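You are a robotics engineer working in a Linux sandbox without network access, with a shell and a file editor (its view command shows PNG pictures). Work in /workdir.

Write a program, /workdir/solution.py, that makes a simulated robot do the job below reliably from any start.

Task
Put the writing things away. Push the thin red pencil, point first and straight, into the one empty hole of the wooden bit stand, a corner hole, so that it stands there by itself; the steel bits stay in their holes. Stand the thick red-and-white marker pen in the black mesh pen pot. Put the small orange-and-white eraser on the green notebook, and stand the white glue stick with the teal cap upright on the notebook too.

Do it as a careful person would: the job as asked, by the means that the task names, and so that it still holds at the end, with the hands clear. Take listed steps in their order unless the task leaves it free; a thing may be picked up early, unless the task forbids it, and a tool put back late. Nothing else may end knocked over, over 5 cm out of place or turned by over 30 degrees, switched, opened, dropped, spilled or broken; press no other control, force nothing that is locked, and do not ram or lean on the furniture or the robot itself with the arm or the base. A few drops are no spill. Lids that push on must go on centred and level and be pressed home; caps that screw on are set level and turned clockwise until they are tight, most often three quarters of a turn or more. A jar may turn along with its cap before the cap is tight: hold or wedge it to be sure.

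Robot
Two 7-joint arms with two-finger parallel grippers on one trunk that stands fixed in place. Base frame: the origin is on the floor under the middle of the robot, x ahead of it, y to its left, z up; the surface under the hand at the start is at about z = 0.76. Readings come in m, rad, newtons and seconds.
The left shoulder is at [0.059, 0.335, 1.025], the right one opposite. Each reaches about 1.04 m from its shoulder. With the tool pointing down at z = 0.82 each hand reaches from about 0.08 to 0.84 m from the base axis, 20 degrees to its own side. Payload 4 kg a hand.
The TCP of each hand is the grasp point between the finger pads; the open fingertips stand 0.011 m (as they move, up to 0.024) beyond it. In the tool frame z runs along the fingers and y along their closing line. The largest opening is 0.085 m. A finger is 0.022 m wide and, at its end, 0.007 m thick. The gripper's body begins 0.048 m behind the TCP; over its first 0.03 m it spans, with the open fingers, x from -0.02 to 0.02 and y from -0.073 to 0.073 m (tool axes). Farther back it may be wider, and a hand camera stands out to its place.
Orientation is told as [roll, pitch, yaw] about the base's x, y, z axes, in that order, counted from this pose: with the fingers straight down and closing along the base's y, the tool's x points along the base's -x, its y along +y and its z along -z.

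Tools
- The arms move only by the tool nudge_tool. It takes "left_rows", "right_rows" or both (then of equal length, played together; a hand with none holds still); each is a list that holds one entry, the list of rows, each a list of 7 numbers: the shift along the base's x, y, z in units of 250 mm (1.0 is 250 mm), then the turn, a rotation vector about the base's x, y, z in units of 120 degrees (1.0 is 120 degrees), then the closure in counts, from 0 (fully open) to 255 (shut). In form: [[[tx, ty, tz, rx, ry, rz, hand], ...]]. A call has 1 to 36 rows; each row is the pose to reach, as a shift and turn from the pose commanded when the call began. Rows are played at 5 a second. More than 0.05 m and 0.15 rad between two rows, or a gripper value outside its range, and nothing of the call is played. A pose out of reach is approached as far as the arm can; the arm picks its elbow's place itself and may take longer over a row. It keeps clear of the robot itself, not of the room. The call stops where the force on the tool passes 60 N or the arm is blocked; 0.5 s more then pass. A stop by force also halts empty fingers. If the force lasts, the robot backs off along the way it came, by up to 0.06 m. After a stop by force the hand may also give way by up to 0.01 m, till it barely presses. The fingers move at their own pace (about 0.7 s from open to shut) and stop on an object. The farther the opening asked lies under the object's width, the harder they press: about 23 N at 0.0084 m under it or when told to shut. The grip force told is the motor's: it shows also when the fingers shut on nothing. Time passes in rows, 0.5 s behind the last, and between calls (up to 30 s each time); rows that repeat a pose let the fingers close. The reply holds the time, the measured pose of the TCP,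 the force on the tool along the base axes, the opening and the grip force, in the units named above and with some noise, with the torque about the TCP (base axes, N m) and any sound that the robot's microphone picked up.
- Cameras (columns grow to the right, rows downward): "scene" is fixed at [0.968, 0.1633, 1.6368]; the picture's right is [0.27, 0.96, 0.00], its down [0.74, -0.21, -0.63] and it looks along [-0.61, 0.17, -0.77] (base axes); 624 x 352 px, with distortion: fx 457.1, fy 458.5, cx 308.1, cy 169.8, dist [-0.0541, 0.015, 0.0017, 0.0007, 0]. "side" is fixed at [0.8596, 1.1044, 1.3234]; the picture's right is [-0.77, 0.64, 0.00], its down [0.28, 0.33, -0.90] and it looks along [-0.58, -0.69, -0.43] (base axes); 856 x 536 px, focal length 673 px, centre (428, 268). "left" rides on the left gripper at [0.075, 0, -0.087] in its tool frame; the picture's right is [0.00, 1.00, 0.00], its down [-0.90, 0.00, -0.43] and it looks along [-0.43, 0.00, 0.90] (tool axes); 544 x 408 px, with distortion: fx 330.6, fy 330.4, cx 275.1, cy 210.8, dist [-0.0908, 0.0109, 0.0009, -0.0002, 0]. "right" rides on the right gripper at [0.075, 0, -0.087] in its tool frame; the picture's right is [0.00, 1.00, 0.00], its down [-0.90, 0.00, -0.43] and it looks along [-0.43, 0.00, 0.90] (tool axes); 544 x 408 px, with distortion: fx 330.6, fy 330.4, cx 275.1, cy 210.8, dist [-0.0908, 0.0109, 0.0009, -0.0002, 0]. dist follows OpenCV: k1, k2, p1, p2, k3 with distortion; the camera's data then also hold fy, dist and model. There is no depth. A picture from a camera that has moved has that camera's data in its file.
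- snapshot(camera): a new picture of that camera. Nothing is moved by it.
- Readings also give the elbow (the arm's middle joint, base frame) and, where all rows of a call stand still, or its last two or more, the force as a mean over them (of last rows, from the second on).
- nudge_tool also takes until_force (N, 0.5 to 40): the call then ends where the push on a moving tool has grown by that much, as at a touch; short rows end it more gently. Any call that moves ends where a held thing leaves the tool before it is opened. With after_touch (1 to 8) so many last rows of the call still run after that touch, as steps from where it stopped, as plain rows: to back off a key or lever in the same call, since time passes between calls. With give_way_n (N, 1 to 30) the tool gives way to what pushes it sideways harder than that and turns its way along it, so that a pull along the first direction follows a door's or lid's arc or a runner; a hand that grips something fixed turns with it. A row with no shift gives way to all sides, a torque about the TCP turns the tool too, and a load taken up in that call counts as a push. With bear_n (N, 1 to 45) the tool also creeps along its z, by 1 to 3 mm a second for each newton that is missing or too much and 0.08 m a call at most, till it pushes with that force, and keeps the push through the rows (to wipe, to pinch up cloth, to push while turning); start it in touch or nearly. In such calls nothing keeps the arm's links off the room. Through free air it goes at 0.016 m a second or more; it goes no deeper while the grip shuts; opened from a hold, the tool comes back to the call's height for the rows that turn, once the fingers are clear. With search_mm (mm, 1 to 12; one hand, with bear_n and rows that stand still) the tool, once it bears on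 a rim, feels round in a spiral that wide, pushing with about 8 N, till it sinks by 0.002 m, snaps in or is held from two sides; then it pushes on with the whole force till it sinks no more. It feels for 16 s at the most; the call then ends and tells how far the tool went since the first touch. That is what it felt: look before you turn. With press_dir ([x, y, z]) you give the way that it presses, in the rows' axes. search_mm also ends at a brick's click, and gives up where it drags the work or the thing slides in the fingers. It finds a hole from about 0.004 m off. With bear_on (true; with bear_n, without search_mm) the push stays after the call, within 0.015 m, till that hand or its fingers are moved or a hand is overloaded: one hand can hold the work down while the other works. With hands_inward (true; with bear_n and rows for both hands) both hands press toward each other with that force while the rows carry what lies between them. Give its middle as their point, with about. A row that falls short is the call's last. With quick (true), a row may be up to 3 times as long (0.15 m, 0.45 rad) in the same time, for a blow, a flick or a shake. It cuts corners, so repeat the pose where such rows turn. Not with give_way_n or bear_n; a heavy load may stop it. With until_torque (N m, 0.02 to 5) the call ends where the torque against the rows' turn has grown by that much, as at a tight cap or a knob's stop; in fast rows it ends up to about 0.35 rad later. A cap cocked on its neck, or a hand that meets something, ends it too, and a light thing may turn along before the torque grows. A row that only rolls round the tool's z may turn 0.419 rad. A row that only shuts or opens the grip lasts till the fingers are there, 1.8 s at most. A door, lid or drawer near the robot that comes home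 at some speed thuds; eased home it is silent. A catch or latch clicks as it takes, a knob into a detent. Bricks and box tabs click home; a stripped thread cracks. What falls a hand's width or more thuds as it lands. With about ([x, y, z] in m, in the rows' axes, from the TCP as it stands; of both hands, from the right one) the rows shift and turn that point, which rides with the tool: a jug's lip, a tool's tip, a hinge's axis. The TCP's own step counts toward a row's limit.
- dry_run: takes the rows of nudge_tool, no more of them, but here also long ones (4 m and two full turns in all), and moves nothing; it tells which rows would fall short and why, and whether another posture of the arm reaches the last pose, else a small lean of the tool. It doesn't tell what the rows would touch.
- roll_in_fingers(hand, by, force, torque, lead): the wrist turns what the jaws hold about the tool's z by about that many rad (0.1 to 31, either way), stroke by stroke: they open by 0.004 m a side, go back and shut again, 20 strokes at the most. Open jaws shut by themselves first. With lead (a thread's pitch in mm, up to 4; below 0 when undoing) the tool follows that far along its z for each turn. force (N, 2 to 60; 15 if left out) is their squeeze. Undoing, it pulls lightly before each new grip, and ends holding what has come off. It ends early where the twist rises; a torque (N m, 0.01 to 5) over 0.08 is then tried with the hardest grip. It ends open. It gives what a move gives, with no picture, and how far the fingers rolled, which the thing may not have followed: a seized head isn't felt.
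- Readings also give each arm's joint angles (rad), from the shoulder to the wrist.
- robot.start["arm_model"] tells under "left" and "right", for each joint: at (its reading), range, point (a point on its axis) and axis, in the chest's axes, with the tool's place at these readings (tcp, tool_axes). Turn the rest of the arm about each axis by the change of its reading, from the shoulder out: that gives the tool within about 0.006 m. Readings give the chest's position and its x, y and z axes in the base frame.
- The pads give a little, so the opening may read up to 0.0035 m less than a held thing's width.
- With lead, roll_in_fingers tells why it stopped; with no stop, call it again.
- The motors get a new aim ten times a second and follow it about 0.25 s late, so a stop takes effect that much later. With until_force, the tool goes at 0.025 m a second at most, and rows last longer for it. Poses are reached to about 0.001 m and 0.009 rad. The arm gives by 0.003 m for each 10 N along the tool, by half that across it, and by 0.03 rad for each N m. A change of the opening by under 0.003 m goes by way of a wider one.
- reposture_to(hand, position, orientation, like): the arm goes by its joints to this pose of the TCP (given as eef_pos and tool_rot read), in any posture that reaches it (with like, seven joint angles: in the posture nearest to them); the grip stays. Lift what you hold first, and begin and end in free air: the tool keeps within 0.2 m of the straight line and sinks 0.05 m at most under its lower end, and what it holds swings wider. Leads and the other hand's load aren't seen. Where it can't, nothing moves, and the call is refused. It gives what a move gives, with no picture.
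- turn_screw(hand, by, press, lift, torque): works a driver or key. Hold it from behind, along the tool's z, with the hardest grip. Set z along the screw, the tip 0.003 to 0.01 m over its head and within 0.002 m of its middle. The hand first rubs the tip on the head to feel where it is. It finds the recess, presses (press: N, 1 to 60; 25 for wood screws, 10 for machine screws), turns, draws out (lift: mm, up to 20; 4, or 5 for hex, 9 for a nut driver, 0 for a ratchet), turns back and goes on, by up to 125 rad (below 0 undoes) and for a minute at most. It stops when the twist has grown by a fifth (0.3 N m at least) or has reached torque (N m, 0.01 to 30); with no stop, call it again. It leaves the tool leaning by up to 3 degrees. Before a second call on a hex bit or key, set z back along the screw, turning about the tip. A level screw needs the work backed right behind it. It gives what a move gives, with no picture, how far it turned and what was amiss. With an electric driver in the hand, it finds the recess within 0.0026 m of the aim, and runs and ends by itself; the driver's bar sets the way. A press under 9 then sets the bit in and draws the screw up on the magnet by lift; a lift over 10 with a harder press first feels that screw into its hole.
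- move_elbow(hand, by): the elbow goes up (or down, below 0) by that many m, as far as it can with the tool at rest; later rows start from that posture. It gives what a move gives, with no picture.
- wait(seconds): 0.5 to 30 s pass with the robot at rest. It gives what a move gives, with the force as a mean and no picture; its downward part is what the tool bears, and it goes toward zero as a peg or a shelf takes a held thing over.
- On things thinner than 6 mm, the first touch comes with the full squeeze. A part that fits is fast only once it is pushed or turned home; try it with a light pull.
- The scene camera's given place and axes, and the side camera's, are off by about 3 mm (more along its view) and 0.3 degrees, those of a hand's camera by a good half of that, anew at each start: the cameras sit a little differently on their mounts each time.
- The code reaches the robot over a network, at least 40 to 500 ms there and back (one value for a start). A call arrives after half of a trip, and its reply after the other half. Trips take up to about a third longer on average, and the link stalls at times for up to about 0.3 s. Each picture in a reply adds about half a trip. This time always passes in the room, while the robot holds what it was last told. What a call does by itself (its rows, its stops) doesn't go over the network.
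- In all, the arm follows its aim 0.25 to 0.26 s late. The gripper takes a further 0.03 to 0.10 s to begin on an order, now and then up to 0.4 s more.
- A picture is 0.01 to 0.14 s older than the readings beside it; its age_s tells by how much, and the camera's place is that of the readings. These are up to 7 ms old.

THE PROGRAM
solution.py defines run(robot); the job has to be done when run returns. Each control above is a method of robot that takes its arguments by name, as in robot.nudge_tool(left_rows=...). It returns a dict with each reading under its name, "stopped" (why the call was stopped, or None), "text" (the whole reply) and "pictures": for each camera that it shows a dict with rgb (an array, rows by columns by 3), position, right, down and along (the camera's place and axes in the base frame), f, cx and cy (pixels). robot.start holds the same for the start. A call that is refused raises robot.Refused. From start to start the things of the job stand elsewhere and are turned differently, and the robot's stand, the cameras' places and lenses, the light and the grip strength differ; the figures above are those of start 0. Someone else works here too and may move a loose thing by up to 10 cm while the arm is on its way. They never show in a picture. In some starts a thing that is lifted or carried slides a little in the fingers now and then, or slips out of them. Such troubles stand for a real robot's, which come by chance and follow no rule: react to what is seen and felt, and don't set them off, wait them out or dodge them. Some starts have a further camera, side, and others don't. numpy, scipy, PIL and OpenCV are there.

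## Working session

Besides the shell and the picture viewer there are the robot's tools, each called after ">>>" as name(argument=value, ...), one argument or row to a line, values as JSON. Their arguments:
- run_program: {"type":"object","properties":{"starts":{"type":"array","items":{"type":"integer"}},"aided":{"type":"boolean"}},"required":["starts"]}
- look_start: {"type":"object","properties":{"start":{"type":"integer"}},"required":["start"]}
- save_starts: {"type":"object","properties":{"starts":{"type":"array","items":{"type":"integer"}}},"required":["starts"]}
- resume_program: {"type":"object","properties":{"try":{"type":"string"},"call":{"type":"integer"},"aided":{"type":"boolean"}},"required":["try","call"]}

Start 0 reads:
time_s: 0.0
left_eef_pos: [0.3654, 0.5094, 1.1281]
left_tool_rot: [0.0, 0.0, 0.0]
left_force: [0.3, 0.2, 0.5]
left_torque: [0.02, 0.0, -0.01]
left_width: 0.0852
left_finger_force: 0.0
left_joint angles: [-0.138, 0.091, 0.449, 1.508, -0.04, 1.552, -2.557]
left_elbow: [0.1026, 0.3374, 1.4428]
right_eef_pos: [0.3758, 0.0172, 1.0987]
right_tool_rot: [0.0, 0.0, 0.0]
right_force: [-0.3, 0.1, -1.7]
right_torque: [-0.02, 0.02, 0.01]
right_width: 0.0851
right_finger_force: 0.0
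right_joint angles: [0.899, 0.375, 0.108, 1.222, -0.04, 1.546, 2.346]
right_elbow: [0.1609, -0.2104, 1.4165]
chest position: [0.0001, -0.0001, 1.0245]
chest axes: [[1.0, 0.0, 0.0], [0.0, 1.0, 0.0], [0.0, 0.0, 1.0]]
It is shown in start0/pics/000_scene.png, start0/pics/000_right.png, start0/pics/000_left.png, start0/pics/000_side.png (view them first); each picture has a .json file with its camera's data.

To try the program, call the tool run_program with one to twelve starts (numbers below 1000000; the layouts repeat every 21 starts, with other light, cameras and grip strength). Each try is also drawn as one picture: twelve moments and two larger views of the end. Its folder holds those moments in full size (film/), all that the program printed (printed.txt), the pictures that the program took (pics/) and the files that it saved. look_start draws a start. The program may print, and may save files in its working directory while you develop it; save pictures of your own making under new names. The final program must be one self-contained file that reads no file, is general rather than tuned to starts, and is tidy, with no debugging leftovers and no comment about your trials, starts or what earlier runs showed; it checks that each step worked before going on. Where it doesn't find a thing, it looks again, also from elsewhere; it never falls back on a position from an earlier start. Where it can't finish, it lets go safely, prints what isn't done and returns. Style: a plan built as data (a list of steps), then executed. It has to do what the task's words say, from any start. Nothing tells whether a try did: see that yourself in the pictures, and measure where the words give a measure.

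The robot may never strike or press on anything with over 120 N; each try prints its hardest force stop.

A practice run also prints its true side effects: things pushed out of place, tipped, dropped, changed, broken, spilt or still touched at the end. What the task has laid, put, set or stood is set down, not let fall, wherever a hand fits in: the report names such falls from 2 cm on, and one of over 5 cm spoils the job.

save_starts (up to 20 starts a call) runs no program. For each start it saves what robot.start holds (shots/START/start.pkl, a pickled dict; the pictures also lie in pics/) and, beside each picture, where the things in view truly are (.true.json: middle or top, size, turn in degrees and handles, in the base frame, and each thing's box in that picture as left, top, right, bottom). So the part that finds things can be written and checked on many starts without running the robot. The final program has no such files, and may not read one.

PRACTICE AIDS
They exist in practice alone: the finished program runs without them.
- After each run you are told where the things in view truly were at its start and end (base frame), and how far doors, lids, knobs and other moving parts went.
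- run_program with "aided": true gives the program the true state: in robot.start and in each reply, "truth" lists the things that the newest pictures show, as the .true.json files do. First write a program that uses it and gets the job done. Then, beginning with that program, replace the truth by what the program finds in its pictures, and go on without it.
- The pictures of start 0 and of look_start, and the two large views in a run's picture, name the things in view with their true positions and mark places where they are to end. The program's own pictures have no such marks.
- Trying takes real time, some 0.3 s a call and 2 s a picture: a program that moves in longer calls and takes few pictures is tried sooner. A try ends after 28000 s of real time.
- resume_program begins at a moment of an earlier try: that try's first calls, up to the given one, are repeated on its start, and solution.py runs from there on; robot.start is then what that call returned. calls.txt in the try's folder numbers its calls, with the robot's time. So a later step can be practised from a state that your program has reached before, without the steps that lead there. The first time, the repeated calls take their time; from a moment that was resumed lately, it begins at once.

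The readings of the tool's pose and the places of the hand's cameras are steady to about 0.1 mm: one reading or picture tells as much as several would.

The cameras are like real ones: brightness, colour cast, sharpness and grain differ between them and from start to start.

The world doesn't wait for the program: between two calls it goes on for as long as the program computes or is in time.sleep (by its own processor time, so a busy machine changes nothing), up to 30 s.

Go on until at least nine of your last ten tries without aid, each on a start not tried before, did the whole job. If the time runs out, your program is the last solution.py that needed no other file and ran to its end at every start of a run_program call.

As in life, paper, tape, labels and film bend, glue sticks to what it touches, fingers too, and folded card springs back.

```bash
cd /workdir; ls -laR . | head -60; nproc; free -g; python3 -c "import sys, numpy, scipy, cv2, PIL; print(sys.version, numpy.__version__, scipy.__version__, cv2.__version__, PIL.__version__)"; pip list 2>/dev/null
```

```text
.:
total 16
drwxr-xr-x  4 agent agent 4096 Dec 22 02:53 .
drwxr-xr-x 22 root  root  4096 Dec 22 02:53 ..
drwxr-xr-x  2 agent agent 4096 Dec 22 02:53 pics
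drwxr-xr-x  3 agent agent 4096 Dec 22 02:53 start0

./pics:
total 8
drwxr-xr-x 2 agent agent 4096 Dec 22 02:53 .
drwxr-xr-x 4 agent agent 4096 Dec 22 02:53 ..

./start0:
total 12
drwxr-xr-x 3 agent agent 4096 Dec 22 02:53 .
drwxr-xr-x 4 agent agent 4096 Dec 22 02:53 ..
drwxr-xr-x 2 agent agent 4096 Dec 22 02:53 pics

./start0/pics:
total 1416
drwxr-xr-x 2 agent agent   4096 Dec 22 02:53 .
drwxr-xr-x 3 agent agent   4096 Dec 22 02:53 ..
-rw-r--r-- 1 agent agent    268 Jan  1  1970 000_left.json
-rw-r--r-- 1 agent agent 277276 Jan  1  1970 000_left.png
-rw-r--r-- 1 agent agent    271 Jan  1  1970 000_right.json
-rw-r--r-- 1 agent agent 279125 Jan  1  1970 000_right.png
-rw-r--r-- 1 agent agent    273 Jan  1  1970 000_scene.json
-rw-r--r-- 1 agent agent 290635 Jan  1  1970 000_scene.png
-rw-r--r-- 1 agent agent    197 Jan  1  1970 000_side.json
-rw-r--r-- 1 agent agent 572692 Jan  1  1970 000_side.png
2
               total        used        free      shared  buff/cache   available
Mem:               3           0           3           0           0           3
Swap:              0           0           0
3.13.15 (main, Aug  5 2026, 12:25:43) [GCC 15.3.0] 2.3.5 1.16.1 4.12.0 12.3.0
```

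View /workdir/start0/pics/000_scene.png

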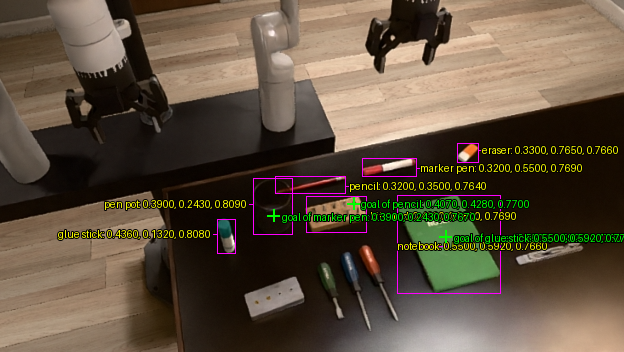

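View /workdir/start0/pics/000_right.png

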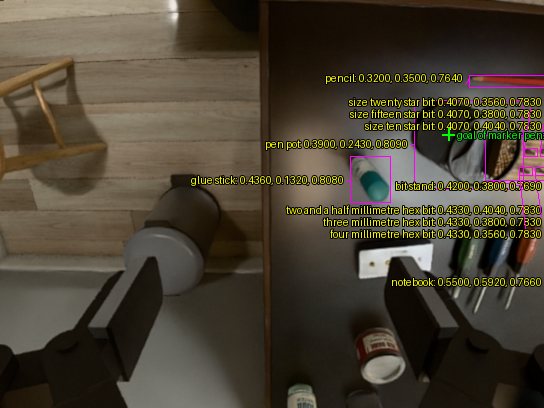

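View /workdir/start0/pics/000_left.png

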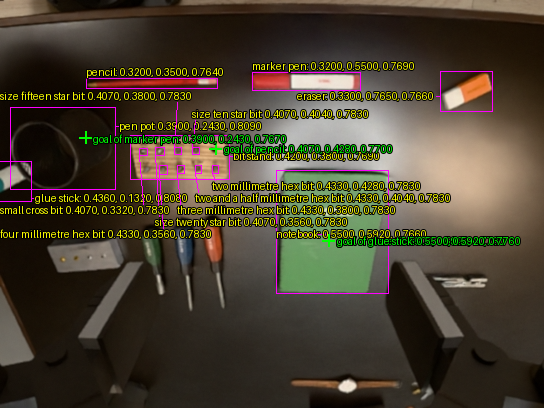

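View /workdir/start0/pics/000_side.png

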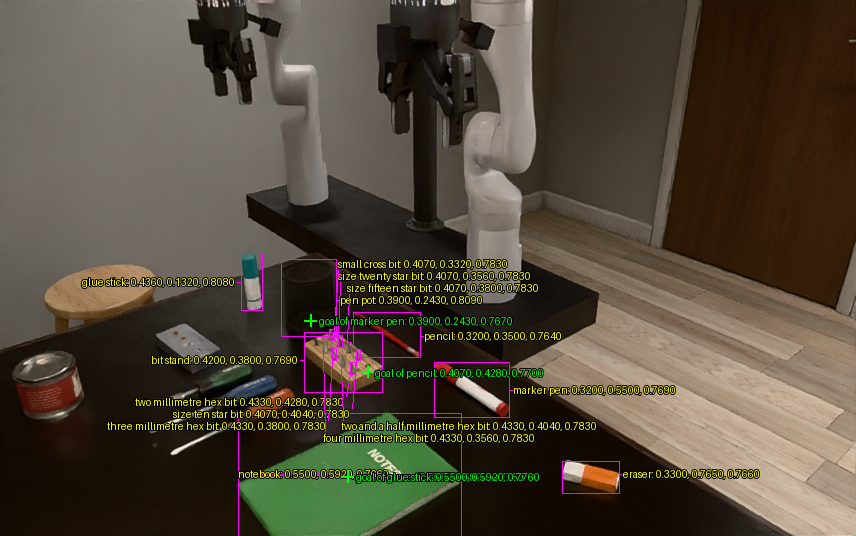

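>>> save_starts(
  starts=[0,1,2,3,4,5,6,7,8,9,10,11,12,13,14,15,16,17,18,19],
)

```text
shots/0: start.pkl, pics/000_scene.true.json, pics/000_right.true.json, pics/000_left.true.json, pics/000_side.true.json
shots/1: start.pkl, pics/000_scene.true.json, pics/000_right.true.json, pics/000_left.true.json, pics/000_side.true.json
shots/2: start.pkl, pics/000_scene.true.json, pics/000_right.true.json, pics/000_left.true.json, pics/000_side.true.json
shots/3: start.pkl, pics/000_scene.true.json, pics/000_right.true.json, pics/000_left.true.json, pics/000_side.true.json
shots/4: start.pkl, pics/000_scene.true.json, pics/000_right.true.json, pics/000_left.true.json, pics/000_side.true.json
shots/5: start.pkl, pics/000_scene.true.json, pics/000_right.true.json, pics/000_left.true.json, pics/000_side.true.json
shots/6: start.pkl, pics/000_scene.true.json, pics/000_right.true.json, pics/000_left.true.json, pics/000_side.true.json
shots/7: start.pkl, pics/000_scene.true.json, pics/000_right.true.json, pics/000_left.true.json, pics/000_side.true.json
shots/8: start.pkl, pics/000_scene.true.json, pics/000_right.true.json, pics/000_left.true.json, pics/000_side.true.json
shots/9: start.pkl, pics/000_scene.true.json, pics/000_right.true.json, pics/000_left.true.json, pics/000_side.true.json
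shots/10: start.pkl, pics/000_scene.true.json, pics/000_right.true.json, pics/000_left.true.json, pics/000_side.true.json
shots/11: start.pkl, pics/000_scene.true.json, pics/000_right.true.json, pics/000_left.true.json, pics/000_side.true.json
shots/12: start.pkl, pics/000_scene.true.json, pics/000_right.true.json, pics/000_left.true.json, pics/000_side.true.json
shots/13: start.pkl, pics/000_scene.true.json, pics/000_right.true.json, pics/000_left.true.json, pics/000_side.true.json
shots/14: start.pkl, pics/000_scene.true.json, pics/000_right.true.json, pics/000_left.true.json, pics/000_side.true.json
shots/15: start.pkl, pics/000_scene.true.json, pics/000_right.true.json, pics/000_left.true.json, pics/000_side.true.json
shots/16: start.pkl, pics/000_scene.true.json, pics/000_right.true.json, pics/000_left.true.json, pics/000_side.true.json
shots/17: start.pkl, pics/000_scene.true.json, pics/000_right.true.json, pics/000_left.true.json, pics/000_side.true.json
shots/18: start.pkl, pics/000_scene.true.json, pics/000_right.true.json, pics/000_left.true.json, pics/000_side.true.json
shots/19: start.pkl, pics/000_scene.true.json, pics/000_right.true.json, pics/000_left.true.json, pics/000_side.true.json
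```

```bash
cd /workdir; cat start0/pics/*.json; ls shots shots/0 shots/0/pics; cat shots/0/pics/*scene*.true.json; which gcc g++ cc clang; python3 -c "help('modules')" 2>/dev/null | head -80
```

```text
{"position": [0.2906, 0.5093, 1.215], "right": [-0.0009, 1.0, 0.0018], "down": [0.9032, 0.0, 0.4292], "along": [0.4292, 0.002, -0.9032], "f": 330.6, "cx": 275.1, "cy": 210.8, "fy": 330.4, "dist": [-0.0908, 0.0109, 0.0009, -0.0002, 0], "model": "radial", "age_s": 0.04}{"position": [0.3005, 0.0179, 1.1859], "right": [-0.0008, 1.0, 0.0017], "down": [0.9031, 0.0, 0.4295], "along": [0.4295, 0.0019, -0.9031], "f": 330.6, "cx": 275.1, "cy": 210.8, "fy": 330.4, "dist": [-0.0908, 0.0109, 0.0009, -0.0002, 0], "model": "radial", "age_s": 0.025}{"position": [0.968, 0.1633, 1.6368], "right": [0.2693, 0.9631, 0.0], "down": [0.7449, -0.2083, -0.6338], "along": [-0.6104, 0.1707, -0.7735], "f": 457.1, "cx": 308.1, "cy": 169.8, "fy": 458.5, "dist": [-0.0541, 0.015, 0.0017, 0.0007, 0], "model": "radial", "age_s": 0.049}{"position": [0.8596, 1.1044, 1.3234], "right": [-0.7665, 0.6423, 0.0], "down": [0.2778, 0.3316, -0.9016], "along": [-0.5791, -0.691, -0.4326], "f": 672.8, "cx": 428.0, "cy": 268.0, "age_s": 0.032}shots:
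0
1
10
11
12
13
14
15
16
17
18
19
2
3
4
5
6
7
8
9

shots/0:
pics
start.pkl

shots/0/pics:
000_left.json
000_left.png
000_left.true.json
000_right.json
000_right.png
000_right.true.json
000_scene.json
000_scene.png
000_scene.true.json
000_side.json
000_side.png
000_side.true.json
{"time_s": 0.0, "things": [{"name": "pencil", "centre": [0.32, 0.35, 0.764], "size": [0.172, 0.008, 0.008], "yaw": -90.0, "tilt": 0, "foot_top_z": [0.76, 0.768], "box": [275, 176, 345, 193]}, {"name": "stand hole for the size eight star bit", "top": [0.407, 0.428, 0.77], "size": [0.008, 0.008], "yaw": -90.0}, {"name": "marker pen", "centre": [0.32, 0.55, 0.769], "size": [0.135, 0.02, 0.018], "yaw": -90.0, "tilt": 0, "foot_top_z": [0.76, 0.778], "box": [362, 158, 416, 176]}, {"name": "pen pot", "centre": [0.39, 0.243, 0.809], "size": [0.08, 0.08, 0.098], "yaw": 107.0, "tilt": 0, "foot_top_z": [0.76, 0.858], "box": [253, 178, 292, 234]}, {"name": "eraser", "centre": [0.33, 0.765, 0.766], "size": [0.062, 0.022, 0.012], "yaw": -62.0, "tilt": 0, "foot_top_z": [0.76, 0.772], "box": [457, 143, 478, 162]}, {"name": "notebook", "centre": [0.55, 0.592, 0.766], "size": [0.155, 0.21, 0.013], "yaw": 88.0, "tilt": 0, "foot_top_z": [0.76, 0.773], "box": [397, 195, 500, 293]}, {"name": "glue stick", "centre": [0.436, 0.132, 0.808], "size": [0.025, 0.024, 0.097], "yaw": 0.0, "tilt": 0, "foot_top_z": [0.76, 0.857], "box": [217, 219, 235, 253]}, {"name": "two millimetre hex bit", "centre": [0.433, 0.428, 0.783], "size": [0.025, 0.007, 0.006], "yaw": 0.0, "tilt": 90, "foot_top_z": [0.77, 0.795]}, {"name": "size ten star bit", "centre": [0.407, 0.404, 0.783], "size": [0.025, 0.007, 0.006], "yaw": 0.0, "tilt": 90, "foot_top_z": [0.77, 0.795]}, {"name": "two and a half millimetre hex bit", "centre": [0.433, 0.404, 0.783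], "size": [0.025, 0.007, 0.006], "yaw": 0.0, "tilt": 90, "foot_top_z": [0.77, 0.795]}, {"name": "size fifteen star bit", "centre": [0.407, 0.38, 0.783], "size": [0.025, 0.007, 0.006], "yaw": 0.0, "tilt": 90, "foot_top_z": [0.77, 0.795]}, {"name": "three millimetre hex bit", "centre": [0.433, 0.38, 0.783], "size": [0.025, 0.007, 0.006], "yaw": 0.0, "tilt": 90, "foot_top_z": [0.77, 0.795]}, {"name": "size twenty star bit", "centre": [0.407, 0.356, 0.783], "size": [0.025, 0.007, 0.006], "yaw": 0.0, "tilt": 90, "foot_top_z": [0.77, 0.795]}, {"name": "bit stand", "centre": [0.42, 0.38, 0.769], "size": [0.128, 0.056, 0.019], "yaw": -90.0, "tilt": 0, "foot_top_z": [0.76, 0.779], "box": [306, 196, 366, 232]}, {"name": "four millimetre hex bit", "centre": [0.433, 0.356, 0.783], "size": [0.025, 0.007, 0.006], "yaw": 0.0, "tilt": 90, "foot_top_z": [0.77, 0.795]}, {"name": "small cross bit", "centre": [0.407, 0.332, 0.783], "size": [0.025, 0.007, 0.006], "yaw": 0.0, "tilt": 90, "foot_top_z": [0.77, 0.795]}]}
Please wait a moment while I gather a list of all available modules...

OpenGL              _stat               fcntl               readline
PIL                 _statistics         filecmp             reprlib
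__future__          _string             fileinput           resource
__hello__           _strptime           fnmatch             rlcompleter
__phello__          _struct             fractions           robot_link
_abc                _suggestions        fsspec              runpy
_aix_support        _symtable           ftplib              sched
_android_support    _sysconfig          functools           scipy
_apple_support      _sysconfigdata__linux_x86_64-linux-gnu gc                  secrets
_ast                _testbuffer         genericpath         select
_asyncio            _testcapi           getopt              selectors
_bisect             _testclinic         getpass             shelve
_blake2             _testclinic_limited gettext             shlex
_bz2                _testexternalinspection glfw                shutil
_codecs             _testimportmultiple glob                signal
_codecs_cn          _testinternalcapi   graphlib            site
_codecs_hk          _testlimitedcapi    grp                 smtplib
_codecs_iso2022     _testmultiphase     gzip                socket
_codecs_jp          _testsinglephase    hashlib             socketserver
_codecs_kr          _thread             heapq               sqlite3
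_codecs_tw          _threading_local    hmac                sre_compile
_collections        _tokenize           html                sre_constants
_collections_abc    _tracemalloc        http                sre_parse
_colorize           _typing             idlelib             ssl
_compat_pickle      _uuid               imaplib             stat
_compression        _warnings           importlib           statistics
_contextvars        _weakref            importlib_resources string
_csv                _weakrefset         inspect             stringprep
_ctypes             _xxtestfuzz         io                  struct
_ctypes_test        _zoneinfo           ipaddress           subprocess
_curses             abc                 itertools           symtable
_curses_panel       absl                json                sys
_datetime           antigravity         keyword             sysconfig
_dbm                argparse            linecache           syslog
_decimal            array               locale              tabnanny
_elementtree        ast                 logging             tarfile
_functools          asyncio             lzma                tempfile
_gdbm               atexit              mailbox             termios
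_hashlib            base64              marshal             test
_heapq              bdb                 math                textwrap
_imp                binascii            mimetypes           this
_interpchannels     bisect              mmap                threading
_interpqueues       builtins            modulefinder        time
_interpreters       bz2                 mujoco              timeit
_io                 cProfile            multiprocessing     tkinter
_ios_support        calendar            netrc               token
_json               cmath               ntpath              tokenize
_locale             cmd                 nturl2path          tomllib
_lsprof             code                numbers             trace
_lzma               codecs              numpy               traceback
_markupbase         codeop              opcode              tracemalloc
_md5                collections         operator            tty
_multibytecodec     colorsys            optparse            turtle
_multiprocessing    compileall          os                  turtledemo
_opcode             concurrent          pathlib             types
_opcode_metadata    configparser        pdb                 typing
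_operator           contextlib          pickle              typing_extensions
_osx_support        contextvars         pickletools         unicodedata
_pickle             copy                pkgutil             unittest
_posixshmem         copyreg             platform            urllib
_posixsubprocess    csv                 plistlib            uuid
_py_abc             ctypes              poplib              venv
_pydatetime         curses              posix               warnings
_pydecimal          cv2                 posixpath           wave
_pyio               dataclasses         pprint              weakref
_pylong             datetime            profile             webbrowser
_pyrepl             dbm                 pstats              wsgiref
_queue              decimal             pty                 xml
_random             difflib             pwd                 xmlrpc
_sha1               dis                 py_compile          xxlimited
_sha2               doctest             pyclbr              xxlimited_35
_sha3               email               pydoc               xxsubtype
_signal             encodings           pydoc_data          zipapp
_sitebuiltins       ensurepip           pyexpat             zipfile
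_socket             enum                queue               zipimport
_sqlite3            errno               quopri              zipp
_sre                etils               random              zlibwhich: no gcc in (/usr/local/sbin:/usr/local/bin:/usr/sbin:/usr/bin:/sbin:/bin)
which: no g++ in (/usr/local/sbin:/usr/local/bin:/usr/sbin:/usr/bin:/sbin:/bin)
which: no cc in (/usr/local/sbin:/usr/local/bin:/usr/sbin:/usr/bin:/sbin:/bin)
which: no clang in (/usr/local/sbin:/usr/local/bin:/usr/sbin:/usr/bin:/sbin:/bin)
```

```bash
cd /workdir; mkdir -p dev view; cat > dev/summ.py <<'E'
import pickle, json, glob, sys, numpy as np
def truth(s):
    T={}
    for f in glob.glob(f'shots/{s}/pics/*.true.json'):
        for t in json.load(open(f))['things']:
            T.setdefault(t['name'],t)
    return T
if __name__=='__main__':
  for s in map(int,sys.argv[1:]):
    d=pickle.load(open(f'shots/{s}/start.pkl','rb'))
    T=truth(s)
    print('==',s,list(d['pictures']),'L',d['left_eef_pos'],d['left_tool_rot'],'R',d['right_eef_pos'],d['right_tool_rot'],d['chest position'])
    for n,t in T.items():
        if n.endswith('bit') and 'hole' not in n: continue
        print('   ',n,t.get('centre',t.get('top')),t['size'],t['yaw'],t.get('tilt'),t.get('foot_top_z'))
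E
python3 dev/summ.py 0 1 2 3 4 5 6 7; python3 -c "
import pickle
d=pickle.load(open('shots/0/start.pkl','rb'))
for k,v in d.items():
    if k!='pictures': print(k,':',v)
print({k:(v if k!='rgb' else v.shape) for k,v in d['pictures']['left'].items()})
"
```

```text
== 0 ['scene', 'right', 'left', 'side'] L [0.3654, 0.5094, 1.1281] [0.0, 0.0, 0.0] R [0.3758, 0.0172, 1.0987] [0.0, 0.0, 0.0] [0.0001, -0.0001, 1.0245]
    pencil [0.32, 0.35, 0.764] [0.172, 0.008, 0.008] -90.0 0 [0.76, 0.768]
    stand hole for the size eight star bit [0.407, 0.428, 0.77] [0.008, 0.008] -90.0 None None
    marker pen [0.32, 0.55, 0.769] [0.135, 0.02, 0.018] -90.0 0 [0.76, 0.778]
    pen pot [0.39, 0.243, 0.809] [0.08, 0.08, 0.098] 107.0 0 [0.76, 0.858]
    eraser [0.33, 0.765, 0.766] [0.062, 0.022, 0.012] -62.0 0 [0.76, 0.772]
    notebook [0.55, 0.592, 0.766] [0.155, 0.21, 0.013] 88.0 0 [0.76, 0.773]
    glue stick [0.436, 0.132, 0.808] [0.025, 0.024, 0.097] 0.0 0 [0.76, 0.857]
    bit stand [0.42, 0.38, 0.769] [0.128, 0.056, 0.019] -90.0 0 [0.76, 0.779]
== 1 ['scene', 'right', 'left', 'side'] L [0.3686, 0.3991, 1.1643] [0.0, 0.0, 0.0] R [0.4541, 0.0728, 1.0941] [0.0, 0.0, 0.0] [0.0001, 0.0001, 1.0248]
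    pencil [0.37, 0.45, 0.764] [0.172, 0.008, 0.008] -90.0 0 [0.76, 0.768]
    stand hole for the size eight star bit [0.457, 0.528, 0.77] [0.008, 0.008] -90.0 None None
    marker pen [0.37, 0.65, 0.769] [0.135, 0.02, 0.018] -90.0 0 [0.76, 0.778]
    pen pot [0.453, 0.314, 0.809] [0.08, 0.08, 0.098] -82.0 0 [0.76, 0.858]
    eraser [0.473, 0.959, 0.766] [0.062, 0.022, 0.012] 131.0 0 [0.76, 0.772]
    notebook [0.625, 0.685, 0.766] [0.155, 0.21, 0.013] -54.0 0 [0.76, 0.773]
    glue stick [0.337, 0.176, 0.808] [0.025, 0.024, 0.097] 101.0 0 [0.76, 0.857]
    bit stand [0.47, 0.48, 0.769] [0.128, 0.056, 0.019] -90.0 0 [0.76, 0.779]
== 2 ['scene', 'right', 'left', 'side'] L [0.3901, 0.244, 1.1141] [0.0, 0.001, 0.002] R [0.4536, -0.0742, 1.0493] [0.0, 0.0, 0.0] [-0.0, 0.0, 1.0246]
    pencil [0.544, 0.092, 0.764] [0.172, 0.008, 0.008] -135.0 0 [0.76, 0.768]
    stand hole for the size eight star bit [0.661, 0.086, 0.77] [0.008, 0.008] -135.0 None None
    marker pen [0.686, 0.233, 0.769] [0.135, 0.02, 0.018] -135.0 0 [0.76, 0.778]
    pen pot [0.321, -0.083, 0.809] [0.08, 0.08, 0.098] 14.0 0 [0.76, 0.858]
    eraser [0.808, 0.434, 0.766] [0.062, 0.022, 0.012] 93.0 0 [0.76, 0.772]
    notebook [0.859, 0.159, 0.766] [0.155, 0.21, 0.013] 45.0 0 [0.76, 0.773]
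    glue stick [0.431, -0.052, 0.808] [0.025, 0.024, 0.097] -30.0 0 [0.76, 0.857]
    left slotted screw [0.615, -0.207, 0.777] [0.008, 0.008, 0.011] -129.0 0 [0.772, 0.783]
    right slotted screw [0.6, -0.226, 0.777] [0.008, 0.008, 0.011] -129.0 0 [0.772, 0.783]
    right cross screw [0.63, -0.189, 0.777] [0.008, 0.008, 0.011] -129.0 0 [0.772, 0.783]
    left cross screw [0.645, -0.17, 0.777] [0.008, 0.008, 0.011] -129.0 0 [0.772, 0.783]
== 3 ['scene', 'right', 'left', 'side'] L [0.4369, 0.1433, 1.087] [0.0, 0.0, 0.0] R [0.391, -0.2424, 1.1775] [0.0, -0.002, 0.0] [-0.0, 0.0001, 1.0248]
    pencil [0.58, -0.014, 0.764] [0.172, 0.008, 0.008] -135.0 0 [0.76, 0.768]
    stand hole for the size eight star bit [0.697, -0.021, 0.77] [0.008, 0.008] -135.0 None None
    marker pen [0.721, 0.127, 0.769] [0.135, 0.02, 0.018] -135.0 0 [0.76, 0.778]
    pen pot [0.354, -0.182, 0.809] [0.08, 0.08, 0.098] 43.0 0 [0.76, 0.858]
    eraser [0.873, 0.152, 0.766] [0.062, 0.022, 0.012] -66.0 0 [0.76, 0.772]
    notebook [0.964, -0.115, 0.766] [0.155, 0.21, 0.013] -150.0 0 [0.76, 0.773]
    glue stick [0.535, -0.183, 0.808] [0.025, 0.024, 0.097] -143.0 0 [0.76, 0.857]
    bit stand [0.672, -0.064, 0.769] [0.128, 0.056, 0.019] -135.0 0 [0.76, 0.779]
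== 4 ['scene', 'right', 'left', 'side'] L [0.4241, 0.1772, 1.1378] [0.0, 0.0, 0.0] R [0.4444, -0.1186, 1.1018] [0.0, 0.0, 0.0] [-0.0, 0.0, 1.0248]
    pencil [0.509, 0.057, 0.764] [0.172, 0.008, 0.008] -135.0 0 [0.76, 0.768]
    stand hole for the size eight star bit [0.626, 0.05, 0.77] [0.008, 0.008] -135.0 None None
    marker pen [0.651, 0.198, 0.769] [0.135, 0.02, 0.018] -135.0 0 [0.76, 0.778]
    pen pot [0.414, -0.187, 0.809] [0.08, 0.08, 0.098] 49.0 0 [0.76, 0.858]
    eraser [0.843, 0.456, 0.766] [0.062, 0.022, 0.012] -116.0 0 [0.76, 0.772]
    notebook [0.919, -0.022, 0.766] [0.155, 0.21, 0.013] -51.0 0 [0.76, 0.773]
    glue stick [0.365, -0.133, 0.808] [0.025, 0.024, 0.097] -35.0 0 [0.76, 0.857]
    right slotted screw [0.564, -0.261, 0.777] [0.008, 0.008, 0.011] -129.0 0 [0.772, 0.783]
    screw test block [0.587, -0.233, 0.77] [0.11, 0.05, 0.02] -129.0 0 [0.76, 0.78]
    bit stand [0.601, 0.007, 0.769] [0.128, 0.056, 0.019] -135.0 0 [0.76, 0.779]
== 5 ['scene', 'right', 'left', 'side'] L [0.3388, 0.4707, 1.137] [0.0, 0.0, 0.0] R [0.4529, 0.0772, 1.1032] [0.0, 0.0, 0.0] [0.0001, -0.0, 1.0247]
    pencil [0.37, 0.4, 0.764] [0.172, 0.008, 0.008] -90.0 0 [0.76, 0.768]
    stand hole for the size eight star bit [0.457, 0.478, 0.77] [0.008, 0.008] -90.0 None None
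    marker pen [0.37, 0.6, 0.769] [0.135, 0.02, 0.018] -90.0 0 [0.76, 0.778]
    pen pot [0.458, 0.158, 0.809] [0.08, 0.08, 0.098] 9.0 0 [0.76, 0.858]
    eraser [0.438, 0.936, 0.766] [0.062, 0.022, 0.012] -68.0 0 [0.76, 0.772]
    notebook [0.543, 0.717, 0.766] [0.155, 0.21, 0.013] -9.0 0 [0.76, 0.773]
    glue stick [0.3, 0.142, 0.808] [0.025, 0.024, 0.097] 18.0 0 [0.76, 0.857]
    bit stand [0.47, 0.43, 0.769] [0.128, 0.056, 0.019] -90.0 0 [0.76, 0.779]
== 6 ['scene', 'right', 'left', 'side'] L [0.3814, 0.4977, 1.1449] [0.0, 0.0, 0.0] R [0.3736, 0.0453, 1.0491] [0.0, 0.0, 0.0] [-0.0, 0.0, 1.0248]
    pencil [0.37, 0.4, 0.764] [0.172, 0.008, 0.008] -90.0 0 [0.76, 0.768]
    stand hole for the size eight star bit [0.457, 0.478, 0.77] [0.008, 0.008] -90.0 None None
    marker pen [0.37, 0.6, 0.769] [0.135, 0.02, 0.018] -90.0 0 [0.76, 0.778]
    pen pot [0.483, 0.148, 0.809] [0.08, 0.08, 0.098] 71.0 0 [0.76, 0.858]
    eraser [0.519, 0.877, 0.766] [0.062, 0.022, 0.012] 43.0 0 [0.76, 0.772]
    notebook [0.654, 0.596, 0.766] [0.155, 0.21, 0.013] -86.0 0 [0.76, 0.773]
    glue stick [0.438, 0.255, 0.808] [0.025, 0.024, 0.097] 176.0 0 [0.76, 0.857]
    bit stand [0.47, 0.43, 0.769] [0.128, 0.056, 0.019] -90.0 0 [0.76, 0.779]
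== 7 ['scene', 'right', 'left', 'side'] L [0.3812, 0.2571, 1.1625] [0.0, 0.0, 0.0] R [0.3699, -0.0692, 1.1486] [0.0, 0.0, 0.0] [-0.0, 0.0001, 1.0249]
    pencil [0.544, 0.092, 0.764] [0.172, 0.008, 0.008] -135.0 0 [0.76, 0.768]
    stand hole for the size eight star bit [0.661, 0.086, 0.77] [0.008, 0.008] -135.0 None None
    marker pen [0.686, 0.233, 0.769] [0.135, 0.02, 0.018] -135.0 0 [0.76, 0.778]
    pen pot [0.38, -0.02, 0.809] [0.08, 0.08, 0.098] -106.0 0 [0.76, 0.858]
    eraser [0.928, 0.424, 0.766] [0.062, 0.022, 0.012] 153.0 0 [0.76, 0.772]
    notebook [0.9, 0.192, 0.766] [0.155, 0.21, 0.013] -37.0 0 [0.76, 0.773]
    glue stick [0.417, -0.112, 0.808] [0.025, 0.024, 0.097] -82.0 0 [0.76, 0.857]
stopped : None
text : time_s: 0.0
left_eef_pos: [0.3654, 0.5094, 1.1281]
left_tool_rot: [0.0, 0.0, 0.0]
left_force: [0.3, 0.2, 0.5]
left_torque: [0.02, 0.0, -0.01]
left_width: 0.0852
left_finger_force: 0.0
left_joint angles: [-0.138, 0.091, 0.449, 1.508, -0.04, 1.552, -2.557]
left_elbow: [0.1026, 0.3374, 1.4428]
right_eef_pos: [0.3758, 0.0172, 1.0987]
right_tool_rot: [0.0, 0.0, 0.0]
right_force: [-0.3, 0.1, -1.7]
right_torque: [-0.02, 0.02, 0.01]
right_width: 0.0851
right_finger_force: 0.0
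right_joint angles: [0.899, 0.375, 0.108, 1.222, -0.04, 1.546, 2.346]
right_elbow: [0.1609, -0.2104, 1.4165]
chest position: [0.0001, -0.0001, 1.0245]
chest axes: [[1.0, 0.0, 0.0], [0.0, 1.0, 0.0], [0.0, 0.0, 1.0]]
time_s : 0.0
left_eef_pos : [0.3654, 0.5094, 1.1281]
left_tool_rot : [0.0, 0.0, 0.0]
left_force : [0.3, 0.2, 0.5]
left_torque : [0.02, 0.0, -0.01]
left_width : 0.0852
left_finger_force : 0.0
left_joint angles : [-0.138, 0.091, 0.449, 1.508, -0.04, 1.552, -2.557]
left_elbow : [0.1026, 0.3374, 1.4428]
right_eef_pos : [0.3758, 0.0172, 1.0987]
right_tool_rot : [0.0, 0.0, 0.0]
right_force : [-0.3, 0.1, -1.7]
right_torque : [-0.02, 0.02, 0.01]
right_width : 0.0851
right_finger_force : 0.0
right_joint angles : [0.899, 0.375, 0.108, 1.222, -0.04, 1.546, 2.346]
right_elbow : [0.1609, -0.2104, 1.4165]
chest position : [0.0001, -0.0001, 1.0245]
chest axes : [[1.0, 0.0, 0.0], [0.0, 1.0, 0.0], [0.0, 0.0, 1.0]]
arm_model : {'left': {'at': [-0.13701, 0.09076, 0.4489, 1.50814, -0.03927, 1.5516, -2.55656], 'range': [[-3.05433, 3.05433], [-2.19911, 2.19911], [-3.05433, 3.05433], [0.03491, 2.53073], [-3.05433, 3.05433], [-2.04204, 2.04204], [-3.05433, 3.05433]], 'point': [[0.06, 0.33, -0.1284], [0.0593, 0.3353, 0.0], [0.0773, 0.3442, 0.2095], [0.0997, 0.3415, 0.4188], [0.277, 0.4513, 0.4145], [0.3654, 0.5096, 0.4125], [0.3654, 0.5095, 0.245]], 'axis': [[0.0, 0.0, -1.0], [-0.1366, 0.9906, 0.0], [0.0898, 0.0124, 0.9959], [-0.5512, 0.8335, 0.0394], [0.8335, 0.5521, -0.0193], [-0.5522, 0.8337, 0.0], [-0.0001, 0.0, -1.0]], 'slides': [False, False, False, False, False, False, False], 'tcp': [0.3654, 0.5095, 0.103], 'tool_axes': [[-1.0, 0.0, 0.0001], [0.0, 1.0, 0.0], [-0.0001, 0.0, -1.0]]}, 'right': {'at': [0.89867, 0.37594, 0.10891, 1.22086, -0.03997, 1.54689, 2.3452], 'range': [[-3.05433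, 3.05433], [-2.19911, 2.19911], [-3.05433, 3.05433], [0.03491, 2.53073], [-3.05433, 3.05433], [-2.04204, 2.04204], [-3.05433, 3.05433]], 'point': [[0.06, -0.33, -0.1284], [0.0642, -0.3333, 0.0], [0.1173, -0.2769, 0.1957], [0.1608, -0.212, 0.3911], [0.302, -0.0586, 0.3859], [0.3759, 0.0172, 0.3833], [0.3758, 0.0173, 0.2159]], 'axis': [[0.0, 0.0, 1.0], [-0.7825, 0.6227, 0.0], [-0.2286, -0.2873, -0.9301], [-0.7149, 0.6981, -0.0399], [-0.6991, -0.7146, 0.024], [-0.7148, 0.6993, 0.0], [0.0, 0.0001, 1.0]], 'slides': [False, False, False, False, False, False, False], 'tcp': [0.3758, 0.0173, 0.0738], 'tool_axes': [[-1.0, 0.0001, 0.0], [0.0001, 1.0, -0.0001], [0.0, -0.0001, -1.0]]}}
{'position': array([0.2906, 0.5093, 1.215 ]), 'right': array([-9.0e-04,  1.0e+00,  1.8e-03]), 'down': array([0.9032, 0.    , 0.4292]), 'along': array([ 0.4292,  0.002 , -0.9032]), 'f': 330.6, 'cx': 275.1, 'cy': 210.8, 'fy': 330.4, 'dist': array([-0.0908,  0.0109,  0.0009, -0.0002,  0.    ]), 'model': 'radial', 'age_s': 0.04, 'rgb': (408, 544, 3)}
```

>>> save_starts(
  starts=[20,21,22,23,24,25,26,27,28,29,30,31,32,33,34,35,36,37,38,39],
)

```text
shots/20: start.pkl, pics/000_scene.true.json, pics/000_right.true.json, pics/000_left.true.json, pics/000_side.true.json
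shots/21: start.pkl, pics/000_scene.true.json, pics/000_right.true.json, pics/000_left.true.json, pics/000_side.true.json
shots/22: start.pkl, pics/000_scene.true.json, pics/000_right.true.json, pics/000_left.true.json, pics/000_side.true.json
shots/23: start.pkl, pics/000_scene.true.json, pics/000_right.true.json, pics/000_left.true.json, pics/000_side.true.json
shots/24: start.pkl, pics/000_scene.true.json, pics/000_right.true.json, pics/000_left.true.json, pics/000_side.true.json
shots/25: start.pkl, pics/000_scene.true.json, pics/000_right.true.json, pics/000_left.true.json, pics/000_side.true.json
shots/26: start.pkl, pics/000_scene.true.json, pics/000_right.true.json, pics/000_left.true.json, pics/000_side.true.json
shots/27: start.pkl, pics/000_scene.true.json, pics/000_right.true.json, pics/000_left.true.json, pics/000_side.true.json
shots/28: start.pkl, pics/000_scene.true.json, pics/000_right.true.json, pics/000_left.true.json, pics/000_side.true.json
shots/29: start.pkl, pics/000_scene.true.json, pics/000_right.true.json, pics/000_left.true.json, pics/000_side.true.json
shots/30: start.pkl, pics/000_scene.true.json, pics/000_right.true.json, pics/000_left.true.json, pics/000_side.true.json
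shots/31: start.pkl, pics/000_scene.true.json, pics/000_right.true.json, pics/000_left.true.json, pics/000_side.true.json
shots/32: start.pkl, pics/000_scene.true.json, pics/000_right.true.json, pics/000_left.true.json, pics/000_side.true.json
shots/33: start.pkl, pics/000_scene.true.json, pics/000_right.true.json, pics/000_left.true.json, pics/000_side.true.json
shots/34: start.pkl, pics/000_scene.true.json, pics/000_right.true.json, pics/000_left.true.json, pics/000_side.true.json
shots/35: start.pkl, pics/000_scene.true.json, pics/000_right.true.json, pics/000_left.true.json, pics/000_side.true.json
shots/36: start.pkl, pics/000_scene.true.json, pics/000_right.true.json, pics/000_left.true.json, pics/000_side.true.json
shots/37: start.pkl, pics/000_scene.true.json, pics/000_right.true.json, pics/000_left.true.json, pics/000_side.true.json
shots/38: start.pkl, pics/000_scene.true.json, pics/000_right.true.json, pics/000_left.true.json, pics/000_side.true.json
shots/39: start.pkl, pics/000_scene.true.json, pics/000_right.true.json, pics/000_left.true.json, pics/000_side.true.json
```

```bash
cd /workdir; cat > dev/mont.py <<'E'
import pickle, sys, numpy as np, cv2
def mont(ims, cols, labels=None):
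    h=max(i.shape[0] for i in ims); w=max(i.shape[1] for i in ims)
    rows=(len(ims)+cols-1)//cols
    M=np.zeros((rows*h,cols*w,3),np.uint8)
    for k,i in enumerate(ims):
        r,c=divmod(k,cols)
        M[r*h:r*h+i.shape[0],c*w:c*w+i.shape[1]]=i
        if labels: cv2.putText(M,str(labels[k]),(c*w+4,r*h+16),0,0.55,(255,255,0),1,cv2.LINE_AA)
    return M
def save(p,M): cv2.imwrite(p,M[...,::-1])
if __name__=='__main__':
    cam=sys.argv[1]; out=sys.argv[2]; cols=int(sys.argv[3]); ss=sys.argv[4:]
    ims=[];L=[]
    for s in ss:
        d=pickle.load(open(f'shots/{s}/start.pkl','rb'))
        if cam in d['pictures']: ims.append(d['pictures'][cam]['rgb']); L.append(s)
    save(out,mont(ims,cols,L))
E
python3 dev/mont.py scene view/m1.png 3 $(seq 0 11); python3 dev/mont.py scene view/m2.png 3 $(seq 12 23)
python3 - <<'E'
import sys; sys.path.insert(0,'dev')
from summ import *
for s in range(40):
    d=pickle.load(open(f'shots/{s}/start.pkl','rb'));T=truth(s)
    def g(n):
        for k in T:
            if k.startswith(n):
                t=T[k]; c=t.get('centre',t.get('top')); return f"{c[0]:.2f},{c[1]:5.2f},{c[2]:.3f},{t['yaw']:4.0f}"
        return '-'*21
    print(s,'S' if 'side' in d['pictures'] else '-',' | '.join(g(n) for n in ['pencil','stand hole','marker','pen pot','eraser','notebook','glue']))
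E
```

```text
0 S 0.32, 0.35,0.764, -90 | 0.41, 0.43,0.770, -90 | 0.32, 0.55,0.769, -90 | 0.39, 0.24,0.809, 107 | 0.33, 0.77,0.766, -62 | 0.55, 0.59,0.766,  88 | 0.44, 0.13,0.808,   0
1 S 0.37, 0.45,0.764, -90 | 0.46, 0.53,0.770, -90 | 0.37, 0.65,0.769, -90 | 0.45, 0.31,0.809, -82 | 0.47, 0.96,0.766, 131 | 0.62, 0.69,0.766, -54 | 0.34, 0.18,0.808, 101
2 S 0.54, 0.09,0.764,-135 | 0.66, 0.09,0.770,-135 | 0.69, 0.23,0.769,-135 | 0.32,-0.08,0.809,  14 | 0.81, 0.43,0.766,  93 | 0.86, 0.16,0.766,  45 | 0.43,-0.05,0.808, -30
3 S 0.58,-0.01,0.764,-135 | 0.70,-0.02,0.770,-135 | 0.72, 0.13,0.769,-135 | 0.35,-0.18,0.809,  43 | 0.87, 0.15,0.766, -66 | 0.96,-0.12,0.766,-150 | 0.54,-0.18,0.808,-143
4 S 0.51, 0.06,0.764,-135 | 0.63, 0.05,0.770,-135 | 0.65, 0.20,0.769,-135 | 0.41,-0.19,0.809,  49 | 0.84, 0.46,0.766,-116 | 0.92,-0.02,0.766, -51 | 0.36,-0.13,0.808, -35
5 S 0.37, 0.40,0.764, -90 | 0.46, 0.48,0.770, -90 | 0.37, 0.60,0.769, -90 | 0.46, 0.16,0.809,   9 | 0.44, 0.94,0.766, -68 | 0.54, 0.72,0.766,  -9 | 0.30, 0.14,0.808,  18
6 S 0.37, 0.40,0.764, -90 | 0.46, 0.48,0.770, -90 | 0.37, 0.60,0.769, -90 | 0.48, 0.15,0.809,  71 | 0.52, 0.88,0.766,  43 | 0.65, 0.60,0.766, -86 | 0.44, 0.26,0.808, 176
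7 S 0.54, 0.09,0.764,-135 | 0.66, 0.09,0.770,-135 | 0.69, 0.23,0.769,-135 | 0.38,-0.02,0.809,-106 | 0.93, 0.42,0.766, 153 | 0.90, 0.19,0.766, -37 | 0.42,-0.11,0.808, -82
8 S 0.54, 0.02,0.764,-135 | 0.66, 0.01,0.770,-135 | 0.69, 0.16,0.769,-135 | 0.43,-0.25,0.809,  50 | 0.83, 0.32,0.766,-123 | 0.91, 0.12,0.766, -32 | 0.53,-0.11,0.808,  35
9 S 0.54, 0.09,0.764,-135 | 0.66, 0.09,0.770,-135 | 0.69, 0.23,0.769,-135 | 0.31,-0.09,0.809,  25 | 0.79, 0.35,0.766,-107 | 0.90, 0.20,0.766,-125 | 0.49,-0.13,0.808,  -2
10 S 0.52,-0.15,0.764, -90 | 0.61,-0.07,0.770, -90 | 0.52, 0.05,0.769, -90 | 0.48,-0.35,0.809,-156 | 0.65, 0.41,0.766,  15 | 0.80, 0.08,0.766,  80 | 0.52,-0.44,0.808,   6
11 S 0.42, 0.40,0.764, -90 | 0.51, 0.48,0.770, -90 | 0.42, 0.60,0.769, -90 | 0.50, 0.10,0.809,  36 | 0.43, 0.83,0.766, -17 | 0.70, 0.67,0.766, -87 | 0.47, 0.26,0.808,  85
12 S 0.32, 0.45,0.764, -90 | 0.41, 0.53,0.770, -90 | 0.32, 0.65,0.769, -90 | 0.33, 0.22,0.809, 152 | 0.35, 0.93,0.766, -94 | 0.68, 0.69,0.766, 113 | 0.44, 0.15,0.808,  51
13 S 0.51,-0.01,0.764,-135 | 0.63,-0.02,0.770,-135 | 0.65, 0.13,0.769,-135 | 0.33,-0.19,0.809,  68 | 0.89, 0.22,0.766, 120 | 0.84, 0.06,0.766, 132 | 0.55,-0.16,0.808, 170
14 S 0.51, 0.06,0.764,-135 | 0.63, 0.05,0.770,-135 | 0.65, 0.20,0.769,-135 | 0.34,-0.17,0.809, -73 | 0.73, 0.27,0.766, 126 | 0.87,-0.03,0.766,  54 | 0.49, 0.09,0.808, 123
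15 S 0.54,-0.05,0.764,-135 | 0.66,-0.06,0.770,-135 | 0.69, 0.09,0.769,-135 | 0.54,-0.26,0.809, -13 | 0.78, 0.23,0.766, -57 | 0.88, 0.01,0.766,  49 | 0.53,-0.01,0.808,-165
16 S 0.54, 0.02,0.764,-135 | 0.66, 0.01,0.770,-135 | 0.69, 0.16,0.769,-135 | 0.50,-0.23,0.809,  71 | 0.84, 0.36,0.766,-159 | 0.93,-0.01,0.766,-122 | 0.35,-0.21,0.808, -70
17 S 0.32, 0.35,0.764, -90 | 0.41, 0.43,0.770, -90 | 0.32, 0.55,0.769, -90 | 0.39, 0.20,0.809,  10 | 0.32, 0.88,0.766,  28 | 0.55, 0.58,0.766,  -6 | 0.28, 0.30,0.808,  32
18 S 0.57,-0.20,0.764, -90 | 0.66,-0.12,0.770, -90 | 0.57, 0.00,0.769, -90 | 0.62,-0.36,0.809, 174 | 0.59, 0.39,0.766, 117 | 0.73, 0.09,0.766, -52 | 0.65,-0.44,0.808, -62
19 S 0.54, 0.02,0.764,-135 | 0.66, 0.01,0.770,-135 | 0.69, 0.16,0.769,-135 | 0.40,-0.08,0.809, -59 | 0.62, 0.15,0.766,  51 | 0.88, 0.04,0.766,-136 | 0.37,-0.19,0.808,-119
20 S 0.51,-0.01,0.764,-135 | 0.63,-0.02,0.770,-135 | 0.65, 0.13,0.769,-135 | 0.45,-0.24,0.809,  59 | 0.71, 0.24,0.766,  24 | 0.85,-0.09,0.766,-130 | 0.51,-0.06,0.808,-147
21 S 0.32, 0.35,0.764, -90 | 0.41, 0.43,0.770, -90 | 0.32, 0.55,0.769, -90 | 0.39, 0.24,0.809, 107 | 0.33, 0.77,0.766, -62 | 0.55, 0.59,0.766,  88 | 0.44, 0.13,0.808,   0
22 S 0.37, 0.45,0.764, -90 | 0.46, 0.53,0.770, -90 | 0.37, 0.65,0.769, -90 | 0.45, 0.31,0.809, -82 | 0.47, 0.96,0.766, 131 | 0.62, 0.69,0.766, -54 | 0.34, 0.18,0.808, 101
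23 S 0.54, 0.09,0.764,-135 | 0.66, 0.09,0.770,-135 | 0.69, 0.23,0.769,-135 | 0.32,-0.08,0.809,  14 | 0.81, 0.43,0.766,  93 | 0.86, 0.16,0.766,  45 | 0.43,-0.05,0.808, -30
24 S 0.58,-0.01,0.764,-135 | 0.70,-0.02,0.770,-135 | 0.72, 0.13,0.769,-135 | 0.35,-0.18,0.809,  43 | 0.87, 0.15,0.766, -66 | 0.96,-0.12,0.766,-150 | 0.54,-0.18,0.808,-143
25 S 0.51, 0.06,0.764,-135 | 0.63, 0.05,0.770,-135 | 0.65, 0.20,0.769,-135 | 0.41,-0.19,0.809,  49 | 0.84, 0.46,0.766,-116 | 0.92,-0.02,0.766, -51 | 0.36,-0.13,0.808, -35
26 S 0.37, 0.40,0.764, -90 | 0.46, 0.48,0.770, -90 | 0.37, 0.60,0.769, -90 | 0.46, 0.16,0.809,   9 | 0.44, 0.94,0.766, -68 | 0.54, 0.72,0.766,  -9 | 0.30, 0.14,0.808,  18
27 S 0.37, 0.40,0.764, -90 | 0.46, 0.48,0.770, -90 | 0.37, 0.60,0.769, -90 | 0.48, 0.15,0.809,  71 | 0.52, 0.88,0.766,  43 | 0.65, 0.60,0.766, -86 | 0.44, 0.26,0.808, 176
28 S 0.54, 0.09,0.764,-135 | 0.66, 0.09,0.770,-135 | 0.69, 0.23,0.769,-135 | 0.38,-0.02,0.809,-106 | 0.93, 0.42,0.766, 153 | 0.90, 0.19,0.766, -37 | 0.42,-0.11,0.808, -82
29 S 0.54, 0.02,0.764,-135 | 0.66, 0.01,0.770,-135 | 0.69, 0.16,0.769,-135 | 0.43,-0.25,0.809,  50 | 0.83, 0.32,0.766,-123 | 0.91, 0.12,0.766, -32 | 0.53,-0.11,0.808,  35
30 S 0.54, 0.09,0.764,-135 | 0.66, 0.09,0.770,-135 | 0.69, 0.23,0.769,-135 | 0.31,-0.09,0.809,  24 | 0.79, 0.35,0.766,-107 | 0.90, 0.20,0.766,-125 | 0.49,-0.13,0.808,  -2
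31 S 0.52,-0.15,0.764, -90 | 0.61,-0.07,0.770, -90 | 0.52, 0.05,0.769, -90 | 0.48,-0.35,0.809,-156 | 0.65, 0.41,0.766,  15 | 0.80, 0.08,0.766,  80 | 0.52,-0.44,0.808,   6
32 S 0.42, 0.40,0.764, -90 | 0.51, 0.48,0.770, -90 | 0.42, 0.60,0.769, -90 | 0.50, 0.10,0.809,  36 | 0.43, 0.83,0.766, -17 | 0.70, 0.67,0.766, -87 | 0.47, 0.26,0.808,  85
33 S 0.32, 0.45,0.764, -90 | 0.41, 0.53,0.770, -90 | 0.32, 0.65,0.769, -90 | 0.33, 0.22,0.809, 152 | 0.35, 0.93,0.766, -94 | 0.68, 0.69,0.766, 113 | 0.44, 0.15,0.808,  51
34 S 0.51,-0.01,0.764,-135 | 0.63,-0.02,0.770,-135 | 0.65, 0.13,0.769,-135 | 0.33,-0.19,0.809,  68 | 0.89, 0.22,0.766, 119 | 0.84, 0.06,0.766, 132 | 0.55,-0.16,0.808, 170
35 S 0.51, 0.06,0.764,-135 | 0.63, 0.05,0.770,-135 | 0.65, 0.20,0.769,-135 | 0.34,-0.17,0.809, -73 | 0.73, 0.27,0.766, 126 | 0.87,-0.03,0.766,  54 | 0.49, 0.09,0.808, 123
36 S 0.54,-0.05,0.764,-135 | 0.66,-0.06,0.770,-135 | 0.69, 0.09,0.769,-135 | 0.54,-0.26,0.809, -13 | 0.78, 0.23,0.766, -57 | 0.88, 0.01,0.766,  49 | 0.53,-0.01,0.808,-165
37 S 0.54, 0.02,0.764,-135 | 0.66, 0.01,0.770,-135 | 0.69, 0.16,0.769,-135 | 0.50,-0.23,0.809,  71 | 0.84, 0.36,0.766,-159 | 0.93,-0.01,0.766,-122 | 0.35,-0.21,0.808, -70
38 S 0.32, 0.35,0.764, -90 | 0.41, 0.43,0.770, -90 | 0.32, 0.55,0.769, -90 | 0.39, 0.20,0.809,  10 | 0.32, 0.88,0.766,  28 | 0.55, 0.58,0.766,  -6 | 0.28, 0.30,0.808,  32
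39 S 0.57,-0.20,0.764, -90 | 0.66,-0.12,0.770, -90 | 0.57, 0.00,0.769, -90 | 0.62,-0.36,0.809, 174 | 0.59, 0.39,0.766, 117 | 0.73, 0.09,0.766, -52 | 0.65,-0.44,0.808, -62
```

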